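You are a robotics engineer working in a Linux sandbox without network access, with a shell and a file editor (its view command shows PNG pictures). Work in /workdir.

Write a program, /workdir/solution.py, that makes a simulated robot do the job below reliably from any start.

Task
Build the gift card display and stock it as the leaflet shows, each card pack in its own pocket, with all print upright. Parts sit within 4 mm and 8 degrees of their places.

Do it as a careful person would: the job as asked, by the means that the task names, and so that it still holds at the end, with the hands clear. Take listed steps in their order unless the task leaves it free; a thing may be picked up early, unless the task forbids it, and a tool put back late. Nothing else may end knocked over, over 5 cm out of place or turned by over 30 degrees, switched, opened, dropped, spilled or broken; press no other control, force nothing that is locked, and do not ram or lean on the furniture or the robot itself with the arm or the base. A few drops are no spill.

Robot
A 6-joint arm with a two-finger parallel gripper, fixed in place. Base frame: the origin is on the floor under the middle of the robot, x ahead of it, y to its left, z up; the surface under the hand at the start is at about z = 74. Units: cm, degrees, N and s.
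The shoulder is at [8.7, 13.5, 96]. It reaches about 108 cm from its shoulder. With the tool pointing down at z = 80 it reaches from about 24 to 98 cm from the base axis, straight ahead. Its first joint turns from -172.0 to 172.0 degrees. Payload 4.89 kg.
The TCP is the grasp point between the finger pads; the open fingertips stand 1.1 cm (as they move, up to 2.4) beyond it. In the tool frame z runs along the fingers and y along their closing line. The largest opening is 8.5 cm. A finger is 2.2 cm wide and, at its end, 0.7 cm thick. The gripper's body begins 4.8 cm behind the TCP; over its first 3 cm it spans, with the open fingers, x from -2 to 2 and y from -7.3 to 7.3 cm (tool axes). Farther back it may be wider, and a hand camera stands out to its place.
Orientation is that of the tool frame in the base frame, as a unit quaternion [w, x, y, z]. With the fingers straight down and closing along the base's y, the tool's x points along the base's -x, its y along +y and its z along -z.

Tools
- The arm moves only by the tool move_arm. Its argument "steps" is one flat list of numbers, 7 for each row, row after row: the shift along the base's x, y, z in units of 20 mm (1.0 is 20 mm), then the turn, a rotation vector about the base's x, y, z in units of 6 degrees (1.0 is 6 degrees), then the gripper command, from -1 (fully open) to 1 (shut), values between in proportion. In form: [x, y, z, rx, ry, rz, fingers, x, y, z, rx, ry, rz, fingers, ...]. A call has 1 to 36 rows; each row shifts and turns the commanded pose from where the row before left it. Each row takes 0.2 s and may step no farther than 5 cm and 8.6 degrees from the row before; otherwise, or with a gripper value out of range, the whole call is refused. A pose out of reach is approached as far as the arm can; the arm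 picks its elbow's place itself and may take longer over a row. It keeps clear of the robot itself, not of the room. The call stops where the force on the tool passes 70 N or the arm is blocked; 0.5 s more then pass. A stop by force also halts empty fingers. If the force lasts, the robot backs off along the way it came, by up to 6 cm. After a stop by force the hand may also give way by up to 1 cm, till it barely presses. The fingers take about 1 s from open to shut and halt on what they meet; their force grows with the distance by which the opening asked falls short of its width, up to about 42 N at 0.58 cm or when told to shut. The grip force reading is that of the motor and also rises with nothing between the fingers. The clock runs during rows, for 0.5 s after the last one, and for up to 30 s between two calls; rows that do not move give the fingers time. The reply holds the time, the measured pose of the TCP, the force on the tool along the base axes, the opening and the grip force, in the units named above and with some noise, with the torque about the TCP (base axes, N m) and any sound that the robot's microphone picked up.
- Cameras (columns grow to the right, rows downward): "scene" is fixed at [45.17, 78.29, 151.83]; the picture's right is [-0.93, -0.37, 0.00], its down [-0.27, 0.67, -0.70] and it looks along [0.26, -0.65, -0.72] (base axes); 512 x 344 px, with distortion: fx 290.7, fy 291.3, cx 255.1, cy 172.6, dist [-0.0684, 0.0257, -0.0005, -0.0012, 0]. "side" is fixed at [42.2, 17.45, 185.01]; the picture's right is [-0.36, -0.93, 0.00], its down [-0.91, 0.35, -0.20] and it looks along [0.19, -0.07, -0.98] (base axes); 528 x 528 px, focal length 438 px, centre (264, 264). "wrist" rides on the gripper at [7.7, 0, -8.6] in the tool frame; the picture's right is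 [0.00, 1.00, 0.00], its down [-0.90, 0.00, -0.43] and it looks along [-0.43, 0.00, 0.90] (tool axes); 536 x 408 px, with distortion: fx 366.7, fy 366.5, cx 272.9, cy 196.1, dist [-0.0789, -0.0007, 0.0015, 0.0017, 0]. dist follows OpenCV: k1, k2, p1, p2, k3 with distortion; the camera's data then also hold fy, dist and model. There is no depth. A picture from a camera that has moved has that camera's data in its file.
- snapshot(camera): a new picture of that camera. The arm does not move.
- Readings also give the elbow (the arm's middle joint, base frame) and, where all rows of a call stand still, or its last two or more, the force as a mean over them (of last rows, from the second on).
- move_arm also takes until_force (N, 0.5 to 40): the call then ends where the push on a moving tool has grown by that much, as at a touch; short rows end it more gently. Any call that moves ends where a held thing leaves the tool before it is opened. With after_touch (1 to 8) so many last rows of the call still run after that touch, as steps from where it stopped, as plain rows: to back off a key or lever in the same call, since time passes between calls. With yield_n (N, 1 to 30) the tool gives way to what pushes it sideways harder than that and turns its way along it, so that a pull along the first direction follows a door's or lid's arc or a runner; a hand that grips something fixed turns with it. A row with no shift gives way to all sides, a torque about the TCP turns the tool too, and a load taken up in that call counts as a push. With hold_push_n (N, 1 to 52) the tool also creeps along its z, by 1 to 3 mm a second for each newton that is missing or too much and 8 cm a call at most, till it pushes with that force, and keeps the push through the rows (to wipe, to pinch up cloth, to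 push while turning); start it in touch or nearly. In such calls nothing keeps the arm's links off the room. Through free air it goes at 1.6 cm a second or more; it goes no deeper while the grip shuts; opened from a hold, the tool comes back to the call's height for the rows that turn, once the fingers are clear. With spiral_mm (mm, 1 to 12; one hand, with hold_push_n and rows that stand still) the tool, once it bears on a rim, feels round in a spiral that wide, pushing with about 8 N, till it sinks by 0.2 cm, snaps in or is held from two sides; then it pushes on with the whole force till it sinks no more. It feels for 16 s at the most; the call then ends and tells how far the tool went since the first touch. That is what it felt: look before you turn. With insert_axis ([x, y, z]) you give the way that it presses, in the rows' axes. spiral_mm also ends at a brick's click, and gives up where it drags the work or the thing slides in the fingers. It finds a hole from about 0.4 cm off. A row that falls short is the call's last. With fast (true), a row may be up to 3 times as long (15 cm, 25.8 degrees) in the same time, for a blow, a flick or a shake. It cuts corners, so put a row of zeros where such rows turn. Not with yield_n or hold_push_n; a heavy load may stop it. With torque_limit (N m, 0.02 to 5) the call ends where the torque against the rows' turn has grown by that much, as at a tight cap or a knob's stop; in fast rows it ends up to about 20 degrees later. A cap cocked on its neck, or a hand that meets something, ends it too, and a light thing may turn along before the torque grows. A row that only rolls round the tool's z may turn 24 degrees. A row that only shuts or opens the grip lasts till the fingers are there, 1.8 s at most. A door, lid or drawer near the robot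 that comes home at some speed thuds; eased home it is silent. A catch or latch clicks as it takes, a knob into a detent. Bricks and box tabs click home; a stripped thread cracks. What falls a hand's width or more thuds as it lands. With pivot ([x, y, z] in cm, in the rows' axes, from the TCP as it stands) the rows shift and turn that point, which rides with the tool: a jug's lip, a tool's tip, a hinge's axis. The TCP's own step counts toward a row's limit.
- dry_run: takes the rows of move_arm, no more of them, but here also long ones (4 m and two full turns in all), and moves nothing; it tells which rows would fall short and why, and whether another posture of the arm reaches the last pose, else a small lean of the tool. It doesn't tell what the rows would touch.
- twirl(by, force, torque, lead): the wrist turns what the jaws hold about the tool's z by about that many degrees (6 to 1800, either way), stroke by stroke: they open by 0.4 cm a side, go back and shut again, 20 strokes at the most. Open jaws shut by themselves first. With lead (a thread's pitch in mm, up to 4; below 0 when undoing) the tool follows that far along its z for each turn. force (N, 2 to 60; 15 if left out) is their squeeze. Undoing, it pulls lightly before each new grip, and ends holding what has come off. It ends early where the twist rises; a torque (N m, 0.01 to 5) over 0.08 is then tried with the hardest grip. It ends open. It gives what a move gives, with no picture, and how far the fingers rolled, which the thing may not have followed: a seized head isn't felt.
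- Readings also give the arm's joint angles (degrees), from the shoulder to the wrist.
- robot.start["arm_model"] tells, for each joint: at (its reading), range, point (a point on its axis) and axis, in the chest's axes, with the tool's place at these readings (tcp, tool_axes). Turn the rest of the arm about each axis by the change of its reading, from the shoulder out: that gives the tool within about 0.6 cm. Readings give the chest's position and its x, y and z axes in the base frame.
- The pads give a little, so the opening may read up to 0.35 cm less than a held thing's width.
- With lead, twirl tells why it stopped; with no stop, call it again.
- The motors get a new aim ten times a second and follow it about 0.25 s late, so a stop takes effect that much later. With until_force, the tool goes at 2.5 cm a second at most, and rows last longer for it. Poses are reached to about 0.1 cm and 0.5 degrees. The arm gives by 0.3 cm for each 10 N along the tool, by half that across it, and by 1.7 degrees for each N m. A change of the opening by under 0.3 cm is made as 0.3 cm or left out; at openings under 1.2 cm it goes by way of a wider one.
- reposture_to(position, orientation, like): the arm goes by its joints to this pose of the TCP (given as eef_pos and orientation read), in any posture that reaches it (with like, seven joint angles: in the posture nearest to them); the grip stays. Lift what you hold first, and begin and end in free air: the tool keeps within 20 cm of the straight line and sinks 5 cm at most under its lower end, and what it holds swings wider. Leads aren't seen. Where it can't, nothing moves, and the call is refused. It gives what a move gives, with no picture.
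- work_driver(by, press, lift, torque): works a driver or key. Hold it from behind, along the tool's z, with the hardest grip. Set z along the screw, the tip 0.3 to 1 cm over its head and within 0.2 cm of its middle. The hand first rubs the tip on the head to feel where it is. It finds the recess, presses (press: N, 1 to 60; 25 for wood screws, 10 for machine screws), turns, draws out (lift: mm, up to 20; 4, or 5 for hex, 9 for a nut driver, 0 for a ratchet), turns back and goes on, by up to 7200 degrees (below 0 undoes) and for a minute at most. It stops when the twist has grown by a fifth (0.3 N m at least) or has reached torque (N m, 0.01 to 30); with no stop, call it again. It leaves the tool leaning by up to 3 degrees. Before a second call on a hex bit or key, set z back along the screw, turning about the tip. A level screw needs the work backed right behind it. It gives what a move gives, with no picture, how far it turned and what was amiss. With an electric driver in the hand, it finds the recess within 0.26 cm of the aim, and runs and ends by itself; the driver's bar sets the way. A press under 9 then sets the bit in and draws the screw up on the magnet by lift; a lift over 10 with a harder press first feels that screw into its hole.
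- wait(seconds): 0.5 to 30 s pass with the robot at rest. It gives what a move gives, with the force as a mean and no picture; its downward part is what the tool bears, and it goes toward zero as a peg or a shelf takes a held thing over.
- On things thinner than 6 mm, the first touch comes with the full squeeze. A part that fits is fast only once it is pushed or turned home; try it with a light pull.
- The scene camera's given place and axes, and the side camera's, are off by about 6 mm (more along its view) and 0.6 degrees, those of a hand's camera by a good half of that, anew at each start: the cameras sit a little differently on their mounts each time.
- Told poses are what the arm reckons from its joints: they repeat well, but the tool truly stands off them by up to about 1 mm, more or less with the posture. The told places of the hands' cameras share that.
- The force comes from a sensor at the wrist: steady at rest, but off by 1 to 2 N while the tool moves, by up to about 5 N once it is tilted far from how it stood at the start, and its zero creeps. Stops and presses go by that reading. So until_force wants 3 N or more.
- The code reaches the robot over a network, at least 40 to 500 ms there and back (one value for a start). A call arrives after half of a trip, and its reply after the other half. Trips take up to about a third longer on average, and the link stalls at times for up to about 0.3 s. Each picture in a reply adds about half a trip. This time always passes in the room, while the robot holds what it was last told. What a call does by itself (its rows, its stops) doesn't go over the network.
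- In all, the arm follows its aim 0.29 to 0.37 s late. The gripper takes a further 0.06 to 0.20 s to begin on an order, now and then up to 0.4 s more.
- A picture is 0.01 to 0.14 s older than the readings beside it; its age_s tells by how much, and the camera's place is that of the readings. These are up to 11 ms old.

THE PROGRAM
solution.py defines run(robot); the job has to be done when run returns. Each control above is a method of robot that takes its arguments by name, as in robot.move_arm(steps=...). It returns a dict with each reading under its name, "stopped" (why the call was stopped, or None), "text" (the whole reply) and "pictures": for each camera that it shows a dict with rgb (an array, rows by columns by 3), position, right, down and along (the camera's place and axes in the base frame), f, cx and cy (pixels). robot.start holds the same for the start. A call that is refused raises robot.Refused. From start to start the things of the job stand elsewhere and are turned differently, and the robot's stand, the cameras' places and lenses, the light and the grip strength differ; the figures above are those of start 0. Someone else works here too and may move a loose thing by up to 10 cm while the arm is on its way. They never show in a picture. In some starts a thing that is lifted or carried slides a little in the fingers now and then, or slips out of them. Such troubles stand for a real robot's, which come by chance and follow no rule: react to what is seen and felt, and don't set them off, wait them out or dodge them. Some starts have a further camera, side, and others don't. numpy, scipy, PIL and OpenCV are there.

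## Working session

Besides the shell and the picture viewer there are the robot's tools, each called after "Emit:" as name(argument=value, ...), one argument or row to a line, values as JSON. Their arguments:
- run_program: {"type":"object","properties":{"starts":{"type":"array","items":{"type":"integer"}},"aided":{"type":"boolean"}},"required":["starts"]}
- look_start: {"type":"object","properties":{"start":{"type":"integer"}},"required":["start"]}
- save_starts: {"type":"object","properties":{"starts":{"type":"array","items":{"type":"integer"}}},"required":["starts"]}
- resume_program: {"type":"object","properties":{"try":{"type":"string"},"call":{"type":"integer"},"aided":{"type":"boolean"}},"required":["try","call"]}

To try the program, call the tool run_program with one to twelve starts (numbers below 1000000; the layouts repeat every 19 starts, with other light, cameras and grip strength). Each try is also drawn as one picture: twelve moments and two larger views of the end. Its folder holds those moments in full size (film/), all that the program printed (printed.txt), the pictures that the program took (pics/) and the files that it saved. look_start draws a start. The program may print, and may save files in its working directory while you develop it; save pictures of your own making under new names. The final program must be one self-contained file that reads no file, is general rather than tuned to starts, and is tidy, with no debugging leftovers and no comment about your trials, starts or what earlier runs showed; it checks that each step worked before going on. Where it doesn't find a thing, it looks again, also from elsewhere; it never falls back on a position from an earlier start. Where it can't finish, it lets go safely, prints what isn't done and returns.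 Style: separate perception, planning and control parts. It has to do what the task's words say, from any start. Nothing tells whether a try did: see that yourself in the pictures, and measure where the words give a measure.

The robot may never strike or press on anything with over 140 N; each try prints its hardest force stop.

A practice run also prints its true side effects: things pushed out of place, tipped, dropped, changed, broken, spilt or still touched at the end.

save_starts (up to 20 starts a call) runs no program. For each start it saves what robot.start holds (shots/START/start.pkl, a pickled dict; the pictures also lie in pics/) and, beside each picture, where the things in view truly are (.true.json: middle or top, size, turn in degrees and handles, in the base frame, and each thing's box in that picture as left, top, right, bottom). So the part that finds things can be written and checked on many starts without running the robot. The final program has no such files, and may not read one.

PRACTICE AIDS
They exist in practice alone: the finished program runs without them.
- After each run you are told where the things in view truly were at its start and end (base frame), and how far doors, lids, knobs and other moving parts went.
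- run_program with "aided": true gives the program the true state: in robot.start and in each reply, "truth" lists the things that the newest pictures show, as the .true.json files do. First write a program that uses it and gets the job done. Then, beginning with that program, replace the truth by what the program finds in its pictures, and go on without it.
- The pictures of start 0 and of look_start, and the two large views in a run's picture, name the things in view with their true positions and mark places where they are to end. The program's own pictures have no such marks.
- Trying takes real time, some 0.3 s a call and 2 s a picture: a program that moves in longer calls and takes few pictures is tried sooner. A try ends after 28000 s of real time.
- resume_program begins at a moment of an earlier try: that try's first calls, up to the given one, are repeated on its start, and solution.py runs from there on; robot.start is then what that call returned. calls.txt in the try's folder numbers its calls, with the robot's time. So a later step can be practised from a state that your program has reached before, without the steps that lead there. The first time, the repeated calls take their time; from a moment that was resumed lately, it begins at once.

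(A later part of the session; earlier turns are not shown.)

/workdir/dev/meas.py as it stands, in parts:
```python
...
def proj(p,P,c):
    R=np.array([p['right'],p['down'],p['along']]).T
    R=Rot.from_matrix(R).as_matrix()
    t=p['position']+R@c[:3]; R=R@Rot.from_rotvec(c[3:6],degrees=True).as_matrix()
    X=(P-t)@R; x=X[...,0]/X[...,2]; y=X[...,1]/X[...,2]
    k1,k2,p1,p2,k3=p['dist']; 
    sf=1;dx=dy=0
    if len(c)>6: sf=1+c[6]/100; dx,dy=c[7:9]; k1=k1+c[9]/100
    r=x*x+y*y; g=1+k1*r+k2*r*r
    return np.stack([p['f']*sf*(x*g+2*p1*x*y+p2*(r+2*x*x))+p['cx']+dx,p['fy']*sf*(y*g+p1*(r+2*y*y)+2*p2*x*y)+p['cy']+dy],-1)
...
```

```bash
mkdir -p /workdir/dev/src; cd /workdir/dev/src
cat > 10_geometry.py <<'E'
"""Builds the gift card display and stocks it as its leaflet shows.

Lengths are in cm and angles in degrees. A pose is a 4 x 4 matrix; a part's own frame has its
origin in the middle of its foot, x along its length, y through its thickness and z up.
"""
import itertools
from dataclasses import dataclass
from functools import lru_cache

import cv2
import numpy as np
from scipy.spatial.transform import Rotation

# ======================================================================================
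# Geometry
# ======================================================================================

UP = np.array([0.0, 0.0, 1.0])


def frame(at=(0, 0, 0), turn=(0, 0, 0)):
    """The pose with this origin and this rotation vector."""
    pose = np.eye(4)
    pose[:3, :3] = cv2.Rodrigues(np.radians(np.asarray(turn, float)))[0]
    pose[:3, 3] = at
    return pose


def inverse(pose):
    out = np.eye(4)
    out[:3, :3] = pose[:3, :3].T
    out[:3, 3] = -pose[:3, :3].T @ pose[:3, 3]
    return out


def carried(pose, points):
    return np.asarray(points, float) @ pose[:3, :3].T + pose[:3, 3]


def shifted(pose, shift):
    out = pose.copy()
    out[:3, 3] += shift
    return out


def turn_of(pose):
    return Rotation.from_matrix(pose[:3, :3]).as_rotvec(degrees=True)


def offset(start, end):
    """Shift and turn from one pose to another, as six numbers in the axes of the first."""
    step = inverse(start) @ end
    return np.concatenate([step[:3, 3], turn_of(step)])


def nudged(pose, step):
    return pose @ frame(step[:3], step[3:])


def unit(vector):
    return vector / (np.linalg.norm(vector, axis=-1, keepdims=True) + 1e-12)


def angle_between(first, second):
    return float(np.degrees(np.arccos(np.clip(unit(first) @ unit(second), -1, 1))))


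def wrapped(angle):
    return (angle + 180) % 360 - 180


def grid(*axes):
    return np.array(list(itertools.product(*axes)), float)


E
cat > 20_shapes.py <<'E'
# ======================================================================================
# The kit: shapes of the parts and their seats in the display
# ======================================================================================

def box(x, y, z):
    return [(x[0], y[0], z[0]), (x[1], y[1], z[1])]


def loop(corners):
    return list(zip(corners, corners[1:] + corners[:1]))


def level_rim(x, y, z):
    return loop([(x[0], y[0], z), (x[1], y[0], z), (x[1], y[1], z), (x[0], y[1], z)])


def slab_edges(outline, thickness):
    """The edges of an outline in x and z that is drawn out along y."""
    front, back = ([(x, side * thickness / 2, z) for x, z in outline] for side in (-1, 1))
    return loop(front) + loop(back) + list(zip(front, back))


def oblong(length, height):
    return [(-length / 2, 0), (length / 2, 0), (length / 2, height), (-length / 2, height)]


def mirrored(half):
    return half + [(-x, z) for x, z in reversed(half)]


class Shape:
    """A rigid part: boxes that fill it, and points along the edges that a camera can see."""

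    def __init__(self, boxes, edges, spacing=0.45):
        self.boxes = np.array(boxes, float)
        self.low, self.high = self.boxes[:, 0].min(0), self.boxes[:, 1].max(0)
        self.middle = (self.low + self.high) / 2
        self.size = self.high - self.low
        points, directions, numbers = [], [], []
        for number, (start, end) in enumerate(np.array(edges, float)):
            length = np.linalg.norm(end - start)
            if length > 0.35:
                count = max(3, round(length / spacing))
                points += [start + (end - start) * (i + 1) / (count + 1) for i in range(count)]
                directions += [(end - start) / length] * count
                numbers += [number] * count
        self.points, self.directions = np.array(points), np.array(directions)
        self.edge_numbers = np.array(numbers)
        self.skin = np.vstack([self.points[::2], np.array(edges, float)[:, 0]])


TABLE_HEIGHT = 74.0
BASE_TOP = 2.6
SLOT_FLOOR = 0.6
SIDE_X, SIDE_Y, STRIP_Y = 10.1, 0.76, -8.4
NOTCHES = [(-5.55, 3.3), (-0.75, 6.5), (4.05, 9.7)]
FORK_X, FORK_FLOOR = 6.75, 12.7
SHELF_LIP, POCKET_X, POCKET_FLOOR = 0.9, 4.82, 1.2
HEADER_TAB = 1.3


def base_shape():
    slots = [((x - 0.42, x + 0.42), (SIDE_Y - 7.79, SIDE_Y + 7.79)) for x in (-SIDE_X, SIDE_X)]
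    slots.append(((-8.55, 8.55), (STRIP_Y - 0.22, STRIP_Y + 0.22)))
    edges = [[(x, z, y) for x, y, z in edge] for edge in
             level_rim((-12.5, 12.5), (BASE_TOP, BASE_TOP), 0)[:0]]
    edges = slab_edges(oblong(25.0, BASE_TOP), 19.4)
    for x, y in slots:
        edges += level_rim(x, y, BASE_TOP - 0.15)
    low, top = (0, BASE_TOP), BASE_TOP - 0.15
    boxes = [box((-12.5, 12.5), (-9.7, 9.7), (0, top)),
             box((-12.5, -10.67), (-9.7, 9.7), low), box((10.67, 12.5), (-9.7, 9.7), low),
             box((-9.53, 9.53), (-8.03, 9.7), low), box((-12.5, 12.5), (8.7, 9.7), low),
             box((-12.5, 12.5), (-9.7, -8.77), low)]
    return Shape(boxes, edges, spacing=0.8)


def side_shape():
    columns = [(-7.75, NOTCHES[0][1] + 1.4)]
    for (x, floor), riser in zip(NOTCHES, (NOTCHES[1][1] + 1.4, NOTCHES[2][1] + 1.4, 14.9)):
        columns += [(x - 1.37, floor), (x + 1.37, riser)]
    columns += [(FORK_X - 0.26, FORK_FLOOR), (FORK_X + 0.26, 14.9), (7.75, 0)]
    outline, boxes = [(-7.75, 0)], []
    for number, ((left, top), (right, _)) in enumerate(zip(columns, columns[1:])):
        boxes.append(box((left, right), (-0.4, 0.4), (0, top)))
        if number % 2:
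            outline += [(left, top), (right, top)]
        else:
            outline += [(left, top - 0.2), (left + 0.2, top), (right - 0.2, top), (right, top - 0.2)]
    return Shape(boxes, slab_edges(outline + [(7.75, 0)], 0.8))


def shelf_shape():
    edges = slab_edges(mirrored([(10.6, SHELF_LIP), (10.6, 0.3), (10.9, 0), (11.2, 0), (11.2, 3.2)]), 2.6)
    boxes = [box((-11.2, 11.2), (-1.3, 1.3), (SHELF_LIP, 3.05)),
             box((-0.3, 0.3), (-1.3, 1.3), (SHELF_LIP, 3.2))]
    for side in (-1, 1):
        edges += level_rim((side * POCKET_X - 4.38, side * POCKET_X + 4.38), (-0.88, 0.88), 3.05)
        boxes += [box(sorted((side * 10.6, side * 11.2)), (-1.3, 1.3), (0, 3.2)),
                  box(sorted((side * 9.35, side * 11.2)), (-1.3, 1.3), (SHELF_LIP, 3.2)),
                  box((-11.2, 11.2), sorted((side * 1.03, side * 1.3)), (SHELF_LIP, 3.2))]
    return Shape(boxes, edges)


def plain_shape(length, thickness, height, spacing=0.45):
    boxes = [box((-length / 2, length / 2), (-thickness / 2, thickness / 2), (0, height))]
    return Shape(boxes, slab_edges(oblong(length, height), thickness), spacing)


def header_shape():
    outline = mirrored([(9.4, 0), (9.62, 0.22), (9.62, HEADER_TAB), (11.7, HEADER_TAB), (11.7, 10.6)])
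    boxes = [box((-11.7, 11.7), (-0.2, 0.2), (HEADER_TAB, 10.6)), box((-9.62, 9.62), (-0.2, 0.2), (0, 10.6))]
    return Shape(boxes, slab_edges(outline, 0.4), spacing=0.6)


BASE, SIDE, SHELF, HEADER = base_shape(), side_shape(), shelf_shape(), header_shape()
PACK, STRIP = plain_shape(8.6, 1.6, 5.4), plain_shape(17.0, 0.4, 4.6)
SIDE_RACK, SIGN_RACK = plain_shape(12.0, 9.0, 2.0), plain_shape(14.0, 8.5, 2.0)
LEAFLET = plain_shape(42.0, 0.3, 29.7, spacing=1.5)
LEAFLET_LEAN = 27.0
RACK_FLOOR = 0.5


E
cd /workdir; python3 - <<'E'
import re
p='dev/src/20_shapes.py'; s=open(p).read()
s=s.replace("""    edges = [[(x, z, y) for x, y, z in edge] for edge in
             level_rim((-12.5, 12.5), (BASE_TOP, BASE_TOP), 0)[:0]]
""","")
open(p,'w').write(s)
E
cat > dev/src/30_hand.py <<'E'
# ======================================================================================
# The hand's shape
# ======================================================================================

FULL_OPENING = 8.5
CAMERA_MOUNT = frame((7.7, 0, -8.67)) @ frame(turn=(0, -25.5, 0)) @ frame(turn=(0, 0, 90))
POINTING_DOWN = frame(turn=(0, 180, 0))


def link_angle(opening):
    return np.arcsin((opening / 2 - 0.49) / 5.715)


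def fingertip(opening):
    """How far the fingertips stand beyond the TCP."""
    return 1.1 + 5.5 * (np.cos(link_angle(opening)) - np.cos(link_angle(FULL_OPENING)))


@lru_cache(maxsize=None)
def hand_spheres(opening):
    """Spheres (x, y, z, radius) in the tool frame that fill the gripper and its camera."""
    face, tip = opening / 2, fingertip(opening)
    swing = link_angle(FULL_OPENING) - link_angle(opening) - 0.13
    heel, knuckle = (face + 0.8, tip - 4.45), (face + 2.55, tip - 4.95)
    crank = (3.06 + 3.18 * np.cos(swing), -8.35 + 3.18 * np.sin(swing))
    bars = [((face + 0.35, tip - 0.35), (face + 0.35, tip - 3.5), 6, (-0.75, 0, 0.75), 0.35),
            ((face + 0.85, tip - 1.4), (face + 0.85, tip - 4.4), 6, (-0.3, 0.3), 0.45),
            (heel, knuckle, 4, (-1.2, -0.4, 0.4, 1.2), 0.62),
            (knuckle, crank, 6, (-0.8, 0, 0.8), 0.65),
            (heel, (1.27, -7.7), 6, (-1.3, 0, 1.3), 0.65),
            ((3.06, -8.35), crank, 3, (-0.6, 0.6), 0.8)]
    spheres = [(x, side * y, z, radius) for start, end, count, columns, radius in bars
               for y, z in np.linspace(start, end, count) for x in columns for side in (-1, 1)]
    spheres += [(0, y, -9.3, 3.1) for y in (-1.2, 1.2)] + [(0, 0, z, 4.3) for z in (-12, -15, -18, -21)]
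    spheres += [(8.4, 0, -10.1, 2.3), (6.0, 0, -12.0, 1.3)]
    return np.array(spheres)


E
cat > dev/src/40_edges.py <<'E'
# ======================================================================================
# Perception: pictures, and fitting shapes to their edges
# ======================================================================================

@dataclass(eq=False)
class Thing:
    name: str
    shape: Shape
    colour: str
    pose: np.ndarray = None
    seated: bool = False

    @property
    def middle(self):
        return carried(self.pose, self.shape.middle)


class WristCamera:
    """Holds how the camera truly sits, as against its told place."""

    def __init__(self):
        self.error = np.eye(4)
        self.calibrated = False


class Picture:
    def __init__(self, data, camera, opening):
        self.camera, self.opening = camera, round(float(opening), 1)
        self.rgb = np.asarray(data['rgb'], np.float32)
        self.height, self.width = self.rgb.shape[:2]
        axes = np.array([data['right'], data['down'], data['along']], float).T
        self.told = frame(data['position'], Rotation.from_matrix(axes).as_rotvec(degrees=True))
        self.focal = np.array([data['f'], data.get('fy', data['f'])])
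        self.centre = np.array([data['cx'], data['cy']])
        self.distortion = data.get('dist', np.zeros(5))
        smooth = cv2.GaussianBlur(self.rgb, (0, 0), 0.6)
        self.slopes = [cv2.Scharr(smooth, cv2.CV_32F, *order, scale=1 / 32) for order in ((1, 0), (0, 1))]
        self.grain = float(np.median(np.linalg.norm(self.slopes[0], axis=2))) + 0.3
        self.cache = {}

    @property
    def pose(self):
        return self.told @ self.camera.error

    @property
    def tool(self):
        return self.told @ inverse(CAMERA_MOUNT)

    def project(self, points):
        """Pixels of points in the base frame; those out of the lens's field land far outside."""
        local = carried(inverse(self.pose), points)
        x, y = (local[..., i] / np.maximum(local[..., 2], 1e-3) for i in (0, 1))
        square = np.minimum(x * x + y * y, 1.6)
        k1, k2, p1, p2, k3 = self.distortion
        gain = 1 + square * (k1 + square * (k2 + square * k3))
        near = square < 1.6
        column = x * gain + near * (2 * p1 * x * y + p2 * (square + 2 * x * x))
        row = y * gain + near * (p1 * (square + 2 * y * y) + 2 * p2 * x * y)
        return np.clip(np.stack([column, row], -1) * self.focal + self.centre, -9999, 9999)

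    def free(self):
        """1 where the hand doesn't cover the picture."""
        key = ('free', self.camera.calibrated)
        if key not in self.cache:
            mask = np.ones((self.height, self.width), np.float32)
            spheres = hand_spheres(self.opening)
            centres = carried(self.tool, spheres[:, :3])
            depths = carried(inverse(self.pose), centres)[:, 2]
            slack = 0.1 if self.camera.calibrated else 0.5
            for pixel, depth, sphere in zip(self.project(centres), depths, spheres):
                if sphere[3] < 1 and depth > 4:
                    radius = self.focal[0] * (1.15 * sphere[3] + slack) / depth
                    cv2.circle(mask, tuple(int(v) for v in pixel), int(radius), 0, -1)
            self.cache[key] = mask
        return self.cache[key]

    def shows(self, pixels, border=4):
        inside = (pixels > border).all(-1) & (pixels < (self.width - border, self.height - border)).all(-1)
        return inside & (sampled(self.free(), pixels) > 0.9)


def sampled(image, pixels):
    """The image's values at an array of pixels, 0 outside."""
    pixels = np.asarray(pixels, np.float32)
    rows = pixels.reshape(len(pixels), int(np.prod(pixels.shape[1:-1])), 2)
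    if not len(rows):
        return np.zeros(pixels.shape[:-1] + image.shape[2:], np.float32)
    return cv2.remap(image, rows, None, cv2.INTER_LINEAR).reshape(pixels.shape[:-1] + image.shape[2:])


def hidden(eye, points, things):
    """Which of the points one of the things hides from the eye."""
    covered = np.zeros(len(points), bool)
    for thing in things:
        back = inverse(thing.pose)
        origin = carried(back, eye)
        rays = carried(back, points) - origin
        rays[np.abs(rays) < 1e-9] = 1e-9
        for low, high in thing.shape.boxes:
            first, second = (low + 0.012 - origin) / rays, (high - 0.012 - origin) / rays
            entry, leave = np.minimum(first, second).max(1), np.maximum(first, second).min(1)
            covered |= (entry < leave) & (entry < 1) & (leave > 0)
    return covered


class EdgeSight:
    """The edge points of a thing that one picture should show, and the contrast across each."""

    STEP = 0.5

    def __init__(self, picture, thing, others, reach):
        shape, pose = thing.shape, thing.pose
        points = carried(pose, shape.points)
        pixels = picture.project(points)
        tangents = picture.project(points + 0.02 * shape.directions @ pose[:3, :3].T) - pixels
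        local = carried(inverse(picture.pose), points)
        scale = picture.focal[0] / np.maximum(local[:, 2], 1e-3)
        keep = picture.shows(pixels) & (np.linalg.norm(tangents, axis=1) > 0.02 * 0.15 * scale)
        keep[keep] = ~hidden(picture.pose[:3, 3], points[keep], [thing, *others])
        points, local, pixels, tangents = points[keep], local[keep], pixels[keep], unit(tangents[keep])
        normals = tangents @ np.array([[0, 1], [-1, 0]])
        pull = np.stack([((picture.project(points + 0.01 * axis) - pixels) * normals).sum(1) / 0.01
                         for axis in np.eye(3)], 1)
        in_thing, in_camera = pull @ pose[:3, :3], pull @ picture.pose[:3, :3]
        self.by_pose = np.hstack([in_thing, np.radians(np.cross(shape.points[keep], in_thing))])
        self.by_camera = -np.hstack([in_camera, np.radians(np.cross(local, in_camera))])
        self.pixels, self.normals, self.numbers = pixels, normals, shape.edge_numbers[keep]
        self.outer = self._outer(picture, thing, local[:, 2], pull, points)
        self.weights = self._weights(tangents)
        self.across = np.arange(-reach, reach + self.STEP / 2, self.STEP)
        self.contrast = self._contrast(picture, tangents)

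    @staticmethod
    def _outer(picture, thing, depths, pull, points):
        """Which points lie on the outline, with the background on one side."""
        eye = picture.pose[:3, 3]
        aside = pull / (pull * pull).sum(1, keepdims=True)
        met = [hidden(eye, eye + 3 * (points + 1.5 * side * aside - eye), [thing]) for side in (-1, 1)]
        return met[0] != met[1]

    def _weights(self, tangents):
        """Points of one edge count as a few; inner edges that crowd another count little."""
        gaps = self.pixels[None] - self.pixels[:, None]
        beside = np.abs((gaps * self.normals[:, None]).sum(2)) < 3
        along = np.abs((gaps * tangents[:, None]).sum(2)) < 14
        rival = (np.abs(tangents @ tangents.T) > 0.95) & (self.numbers[None] != self.numbers[:, None])
        crowded = (beside & along & rival).any(1) & ~self.outer
        counts = np.bincount(self.numbers, minlength=1)[self.numbers]
        return np.where(crowded, 0.03, 1.0) * np.minimum(1, 2.5 / np.sqrt(counts))

    def _contrast(self, picture, tangents):
        spots = self.pixels[:, None] + self.across[None, :, None] * self.normals[:, None]
        slope_x, slope_y = (sum(sampled(slope, spots + tap * tangents[:, None]) for tap in (-2, -1, 0, 1, 2)) / 5
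                            for slope in picture.slopes)
        normal, tangent = (((slope_x * way[:, None, :1] + slope_y * way[:, None, 1:]) ** 2).sum(2)
                           for way in (self.normals, tangents))
        return np.sqrt(np.maximum(normal - tangent, 0)) * picture.shows(spots) / picture.grain

    def nearest_edges(self, reach):
        """For each point, the pixels to the picture's best edge nearby, and that edge's contrast."""
        before, at, after = self.contrast[:, :-2], self.contrast[:, 1:-1], self.contrast[:, 2:]
        places = self.across[1:-1]
        merit = np.where((at > before) & (at >= after), np.sqrt(at), 0) * np.exp(-(places / reach) ** 2)
        rows, best = np.arange(len(at)), merit.argmax(1)
        before, at, after = before[rows, best], at[rows, best], after[rows, best]
        fraction = 0.5 * (before - after) / np.minimum(before - 2 * at + after, -1e-6)
        return places[best] + self.STEP * np.clip(fraction, -1, 1), np.where(merit[rows, best] > 0, at, 0)


@dataclass
class Fit:
    pose: np.ndarray
    support: float
    evidence: float
    doubt: np.ndarray


def search_edges(sights, axes, spread):
    """The step along the given axes, within the spread, that lays the most points on edges."""
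    contrast = np.vstack([sight.contrast for sight in sights]).astype(np.float32)
    weights = np.concatenate([sight.weights for sight in sights])
    used = np.flatnonzero(weights > 0.1)
    used = used[::max(1, len(used) // 300)]
    if len(used) < 6:
        return np.zeros(len(spread))
    strength = contrast[used] / (contrast[used] + 4)
    moves = (np.vstack([sight.by_pose for sight in sights])[used] @ axes / EdgeSight.STEP).astype(np.float32)
    weights, width = weights[used] / weights[used].sum(), strength.shape[1]
    random = np.random.default_rng(0)
    trials = random.uniform(-1, 1, (3000, len(spread))) * random.uniform(0.3, 1, (3000, 1)) * spread
    trials[0] = 0
    for blur, kept, scatter in ((2.0, 30, 0.12), (1.2, 12, 0.05), (0.7, 5, 0.02), (0.4, 1, 0)):
        soft = cv2.GaussianBlur(cv2.dilate(strength, np.ones((1, 2 * round(blur) + 1))), (0, 1), 2 * blur)
        columns = np.clip(np.rint(trials.astype(np.float32) @ moves.T).astype(int) + width // 2, 0, width - 1)
        scores = soft[np.arange(len(used)), columns] @ weights - 0.015 * ((trials / spread) ** 2).sum(1)
        best = trials[np.argsort(-scores)[:kept]]
        around = np.repeat(best, 1200 // kept, 0)
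        trials = np.vstack([best, around + scatter * spread * random.normal(size=around.shape)])
    return best[0]


def edge_equations(sights, reach):
    """Pixel misses of all edge points, and how far each is to be trusted."""
    misses, contrast = (np.concatenate(parts) for parts in zip(*(s.nearest_edges(reach) for s in sights)))
    weights = np.concatenate([sight.weights for sight in sights])
    clear = contrast ** 2 / (contrast ** 2 + 16)
    return misses, weights * clear / (1 + (2.5 * misses / reach) ** 2) ** 2 / 0.5 ** 2, weights, contrast


def fit_thing(pictures, thing, pose, axes, spread, others=()):
    """Fits the thing to the pictures, from a pose that is good to the spread along the axes.

    The axes are columns of six numbers each, a shift and a turn in the thing's own frame.
    """
    trial = Thing(thing.name, thing.shape, thing.colour, pose)
    spread = np.asarray(spread, float)
    others = [other for other in others if other is not thing]
    total = np.zeros(len(spread))
    glimpses = [EdgeSight(picture, trial, others, 1) for picture in pictures]
    pictures = [picture for picture, sight in zip(pictures, glimpses) if len(sight.pixels) > 5]
    if not pictures:
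        return Fit(pose, 0, 0, spread)
    moves = np.vstack([sight.by_pose for sight in glimpses]) @ axes * spread
    reach = int(np.clip(np.percentile(np.linalg.norm(moves, axis=1), 90), 3, 70)) + 3
    for share in (1, 0.3) if reach > 16 else (1,):
        sights = [EdgeSight(picture, trial, others, int(share * reach)) for picture in pictures]
        step = search_edges(sights, axes, share * spread)
        total, trial.pose = total + step, nudged(trial.pose, axes @ step)
    for reach in (3.0, 2.0, 1.5, 1.5):
        sights = [EdgeSight(picture, trial, others, 4) for picture in pictures]
        misses, trust, weights, contrast = edge_equations(sights, reach)
        slopes = np.vstack([sight.by_pose for sight in sights]) @ axes
        knowledge = slopes.T @ (slopes * trust[:, None]) + np.diag(4 / spread ** 2)
        step = np.linalg.solve(knowledge, slopes.T @ (trust * misses) - 4 * total / spread ** 2)
        total, trial.pose = total + step, nudged(trial.pose, axes @ step)
    matched = weights @ ((np.abs(misses) < 1.0) & (contrast > 2.5))
    return Fit(trial.pose, matched / (weights.sum() + 2), matched, np.sqrt(np.diag(np.linalg.inv(knowledge))))


def table_axes(pose):
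    """The ways in which a thing at this pose can slide and turn on the table."""
    axes = np.zeros((6, 3))
    axes[:3, :2], axes[3:, 2] = pose[:2, :3].T, pose[2, :3]
    return axes


ALL_AXES = np.eye(6)


def calibrate(camera, pictures, base, others):
    """Finds how the camera sits and where the base stands from views all round it."""
    spread = np.array([0.5] * 3 + [0.5] * 3 + [1.0, 1.0, 0.3, 0.03, 0.03, 2.0])
    rough = [fit_thing([picture], base, base.pose, ALL_AXES, (1.5, 1.5, 1.2, 1, 1, 3), others) for picture in pictures]
    views = [(picture, fit.pose) for picture, fit in zip(pictures, rough) if fit.support > 0.45]
    if len(views) < 4:
        return False
    others = [other for other in others if other is not base]
    total = np.zeros(12)
    for reach in (None, 3.0, 2.0, 1.5, 1.5):
        if reach is None:
            sights = [EdgeSight(picture, Thing('', BASE, '', pose), others, 1) for picture, pose in views]
            misses = np.concatenate([-sight.by_pose @ offset(pose, base.pose) for sight, (_, pose) in zip(sights, views)])
            trust = np.concatenate([sight.weights for sight in sights])
        else:
            sights = [EdgeSight(picture, base, others, 4) for picture, _ in views]
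            misses, trust, weights, contrast = edge_equations(sights, reach)
        slopes = np.vstack([np.hstack([sight.by_camera, sight.by_pose]) for sight in sights])
        knowledge = slopes.T @ (slopes * trust[:, None]) + np.diag(1 / spread ** 2)
        step = np.linalg.solve(knowledge, slopes.T @ (trust * misses) - total / spread ** 2)
        total += step
        camera.error, base.pose = nudged(camera.error, step[:6]), nudged(base.pose, step[6:])
    camera.calibrated = weights @ ((np.abs(misses) < 1.0) & (contrast > 2.5)) > 0.5 * weights.sum()
    return camera.calibrated


E
cat > /workdir/dev/lib.py <<'E'
import glob,sys,types,pickle,numpy as np,cv2
src=''.join(open(f).read() for f in sorted(glob.glob('/workdir/dev/src/*.py')))
open('/workdir/dev/sol.py','w').write(src)
from sol import *
import sol
np.set_printoptions(precision=3,suppress=True,linewidth=170)
def from_truth(t):
    return frame((t['centre'][0],t['centre'][1],t['foot_top_z'][0]),(0,0,t['yaw']))
def draw(pic,things,others=(),sc=2,flip=True):
    im=np.clip(pic.rgb[...,::-1]*(0.6+0.4*pic.free()[...,None])+60*(1-pic.free()[...,None]),0,255).astype(np.uint8)
    im=cv2.resize(im,None,fx=sc,fy=sc,interpolation=cv2.INTER_CUBIC)
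    for th in things:
        s=EdgeSight(pic,th,[o for o in others if o is not th],4)
        if not len(s.pixels): continue
        m,c=s.nearest_edges(1.5)
        for p,mm,cc,w in zip(s.pixels,m,c,s.weights):
            col=(0,255,0) if abs(mm)<1 and cc>2.5 else (0,0,255)
            if w<0.1: col=(255,128,0)
            cv2.circle(im,tuple(int(round(v)) for v in ((p+0.5)*sc-0.5)*8),10,col,-1,cv2.LINE_AA,3)
    return np.ascontiguousarray(im[::-1,::-1]) if flip else im
def tile(ims,n=2,path='/workdir/view/a.png'):
    ims=list(ims)
    while len(ims)%n: ims.append(ims[0]*0)
    cv2.imwrite(path,np.vstack([np.hstack(ims[i:i+n]) for i in range(0,len(ims),n)]))
E
cat > /workdir/dev/t1.py <<'E'
from lib import *
import time
S={s[0]:s for s in pickle.load(open('/workdir/runs/004_start0/ex2.pkl','rb'))}
cam=WristCamera()
P={n:Picture(s[1],cam,s[5]) for n,s in S.items() if s[1]['rgb'].shape[0]==408}
print(CAMERA_MOUNT)
base=Thing('base',BASE,'blue',frame((73,7.5,74),(0,0,-89)))
t=time.time()
print(calibrate(cam,[P[n] for n in ['base0','base120','base-120','baselow','basefar']],base,[]),time.time()-t)
print(offset(np.eye(4),cam.error),np.load('/workdir/dev/c0.npy'),offset(np.eye(4),base.pose))
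for n in P:
    if n.startswith(('base','corner')):
        f=fit_thing([P[n]],base,base.pose,table_axes(base.pose),(.3,.3,.5)); print(n,offset(base.pose,f.pose),f.support,f.doubt)
s1=Thing('s',SIDE,'y',frame((82.2,-21.1,74.5),(0,0,-90)));s2=Thing('s',SIDE,'y',frame((87.2,-21.1,74.5),(0,0,-90)))
rack=Thing('r',SIDE_RACK,'',frame((84.7,-21.1,74),(0,0,-90)))
h=Thing('h',HEADER,'',frame((90.1,38.4,74.5),(0,0,-90))@frame(turn=(-2,0,0)));st=Thing('st',STRIP,'',frame((86,38.3,74.5),(0,0,-90)))
r2=Thing('r',SIGN_RACK,'',frame((88.1,38.4,74),(0,0,-90)))
pk=Thing('p',PACK,'',frame((54,-14.4,74),(0,0,-13)))
sh=Thing('sh',SHELF,'',frame((55.4,36.4,74),(0,0,-89)))
for th,names,oth in [(s1,['side0','side1','side3','sidetop','sidetop90','sideend'],[s2,rack]),(h,['signtop','signend','signend2'],[st,r2]),(st,['signtop','signend','signend2'],[h,r2]),(pk,['packA','packB'],[]),(sh,['shelfA','shelfB','shelfC'],[])]:
    t=time.time()
    f=fit_thing([P[n] for n in names],th,th.pose,ALL_AXES,(.5,.5,.3,2,.5,2),oth); print(th.name,offset(th.pose,f.pose),f.support,f.doubt,time.time()-t); th.pose=f.pose
    for n in names:
        g=fit_thing([P[n]],th,nudged(f.pose,[.5,-.6,0,0,0,3]),table_axes(f.pose),(1,1,5),oth); print('   ',n,offset(f.pose,g.pose),round(g.support,2),g.doubt)
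al=[base,s1,s2,rack,h,st,r2,pk,sh]
tile([draw(P[n],[base,s1,s2,h,st,pk,sh],al,1.7) for n in ['base120','sidetop90','signend','packA','shelfA','fing0.7']])
E
cd /workdir/dev; python3 t1.py
```

```text
[[ 0.    -0.903 -0.431  7.7  ]
 [ 1.     0.     0.     0.   ]
 [ 0.    -0.431  0.903 -8.67 ]
 [ 0.     0.     0.     1.   ]]
True 0.6099288463592529
[ 0.005  0.235  0.338 -0.017 -0.136 -0.354] [-0.008  0.254  0.367  0.033 -0.14  -0.252] [ 72.489   6.973  74.037  -0.006   0.012 -89.975]
base0 [ 0.001 -0.001 -0.    -0.    -0.     0.045] 0.9310071642955379 [0.007 0.006 0.046]
base60 [-0.011 -0.02  -0.    -0.    -0.     0.035] 0.802583155546393 [0.007 0.007 0.047]
base120 [ 0.002 -0.005 -0.    -0.    -0.     0.009] 0.8411167769827161 [0.007 0.007 0.048]
base170 [ 0.032 -0.018 -0.    -0.    -0.     0.028] 0.863467321528132 [0.007 0.007 0.047]
base-60 [ 0.034  0.016  0.    -0.    -0.     0.006] 0.8162497386520785 [0.008 0.007 0.047]
base-120 [-0.006  0.001 -0.     0.     0.    -0.013] 0.8391507283212367 [0.007 0.007 0.047]
basefar [-0.002  0.011  0.     0.     0.    -0.006] 0.9628482467812898 [0.01  0.01  0.065]
baselow [-0.    -0.001 -0.     0.     0.    -0.025] 0.8934243890654635 [0.007 0.006 0.046]
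cornerL [-0.045  0.025  0.    -0.    -0.     0.093] 0.8233277327861589 [0.006 0.005 0.048]
cornerR [-0.041 -0.024 -0.     0.     0.    -0.033] 0.8562894145280899 [0.007 0.005 0.051]
cornerBL [-0.01  -0.014 -0.     0.     0.    -0.024] 0.8812183503640034 [0.011 0.009 0.077]
cornerBR [ 0.008 -0.054 -0.    -0.    -0.     0.096] 0.8964202646839111 [0.01  0.007 0.069]
s [ 0.003 -0.045  0.058  0.139 -0.073  0.047] 0.8885327352119653 [0.004 0.006 0.002 0.041 0.022 0.032] 0.30141496658325195
    side0 [ 0.024  0.025 -0.001 -0.003 -0.006  0.547] 0.85 [0.01  0.005 0.123]
    side1 [ 0.002  0.019 -0.001 -0.003 -0.007  0.246] 0.83 [0.01  0.004 0.123]
    side3 [-0.001  0.007 -0.001 -0.004 -0.007  0.089] 0.87 [0.008 0.004 0.078]
    sidetop [ 0.006 -0.012 -0.001 -0.004 -0.007 -0.037] 0.84 [0.004 0.007 0.046]
    sidetop90 [-0.011  0.001 -0.001 -0.004 -0.007  0.09 ] 0.92 [0.004 0.006 0.042]
    sideend [ 0.03   0.014 -0.001 -0.004 -0.007 -0.031] 0.95 [0.004 0.01  0.043]
h [ 0.033  0.343  0.064  3.81  -0.012  0.367] 0.6304790556795282 [0.007 0.016 0.008 0.154 0.047 0.05 ] 0.06028437614440918
    signtop [ 0.014 -0.04  -0.018  0.002 -0.092  0.096] 0.83 [0.007 0.012 0.074]
    signend [-0.011  0.044 -0.021  0.002 -0.092  0.081] 0.78 [0.016 0.01  0.09 ]
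    signend2 [ 0.047  0.051 -0.021  0.002 -0.103 -0.262] 0.78 [0.023 0.011 0.138]
st [-0.049  0.009  0.039  0.779  0.036  0.418] 0.8779030865663432 [0.007 0.012 0.009 0.199 0.063 0.042] 0.06042647361755371
    signtop [ 0.006 -0.011 -0.009  0.003 -0.041  0.01 ] 0.78 [0.007 0.012 0.075]
    signend [-0.013  0.016 -0.009  0.003 -0.04   0.046] 0.9 [0.009 0.014 0.066]
    signend2 [ 0.014  0.017 -0.009  0.003 -0.042 -0.066] 0.92 [0.008 0.013 0.064]
p [ 0.023 -0.055  0.042 -0.19  -0.14  -0.051] 0.6337168045547243 [0.01  0.019 0.006 0.2   0.112 0.174] 0.03426170349121094
    packA [ 0.004  0.105  0.004 -0.003  0.004  1.79 ] 0.72 [0.008 0.012 0.264]
    packB [-0.014 -0.024  0.003 -0.006  0.008  0.568] 0.63 [0.011 0.01  0.246]
sh [ 0.05   0.002  0.063  0.889 -0.087 -0.052] 0.9335768510844419 [0.003 0.01  0.006 0.183 0.043 0.021] 0.12540769577026367
    shelfA [-0.011 -0.007 -0.009 -0.003 -0.046  0.064] 0.93 [0.003 0.008 0.025]
    shelfB [ 0.006  0.019 -0.009 -0.003 -0.046  0.042] 0.97 [0.009 0.005 0.078]
    shelfC [ 0.006  0.022 -0.009 -0.003 -0.046  0.019] 0.86 [0.02  0.005 0.132]
```

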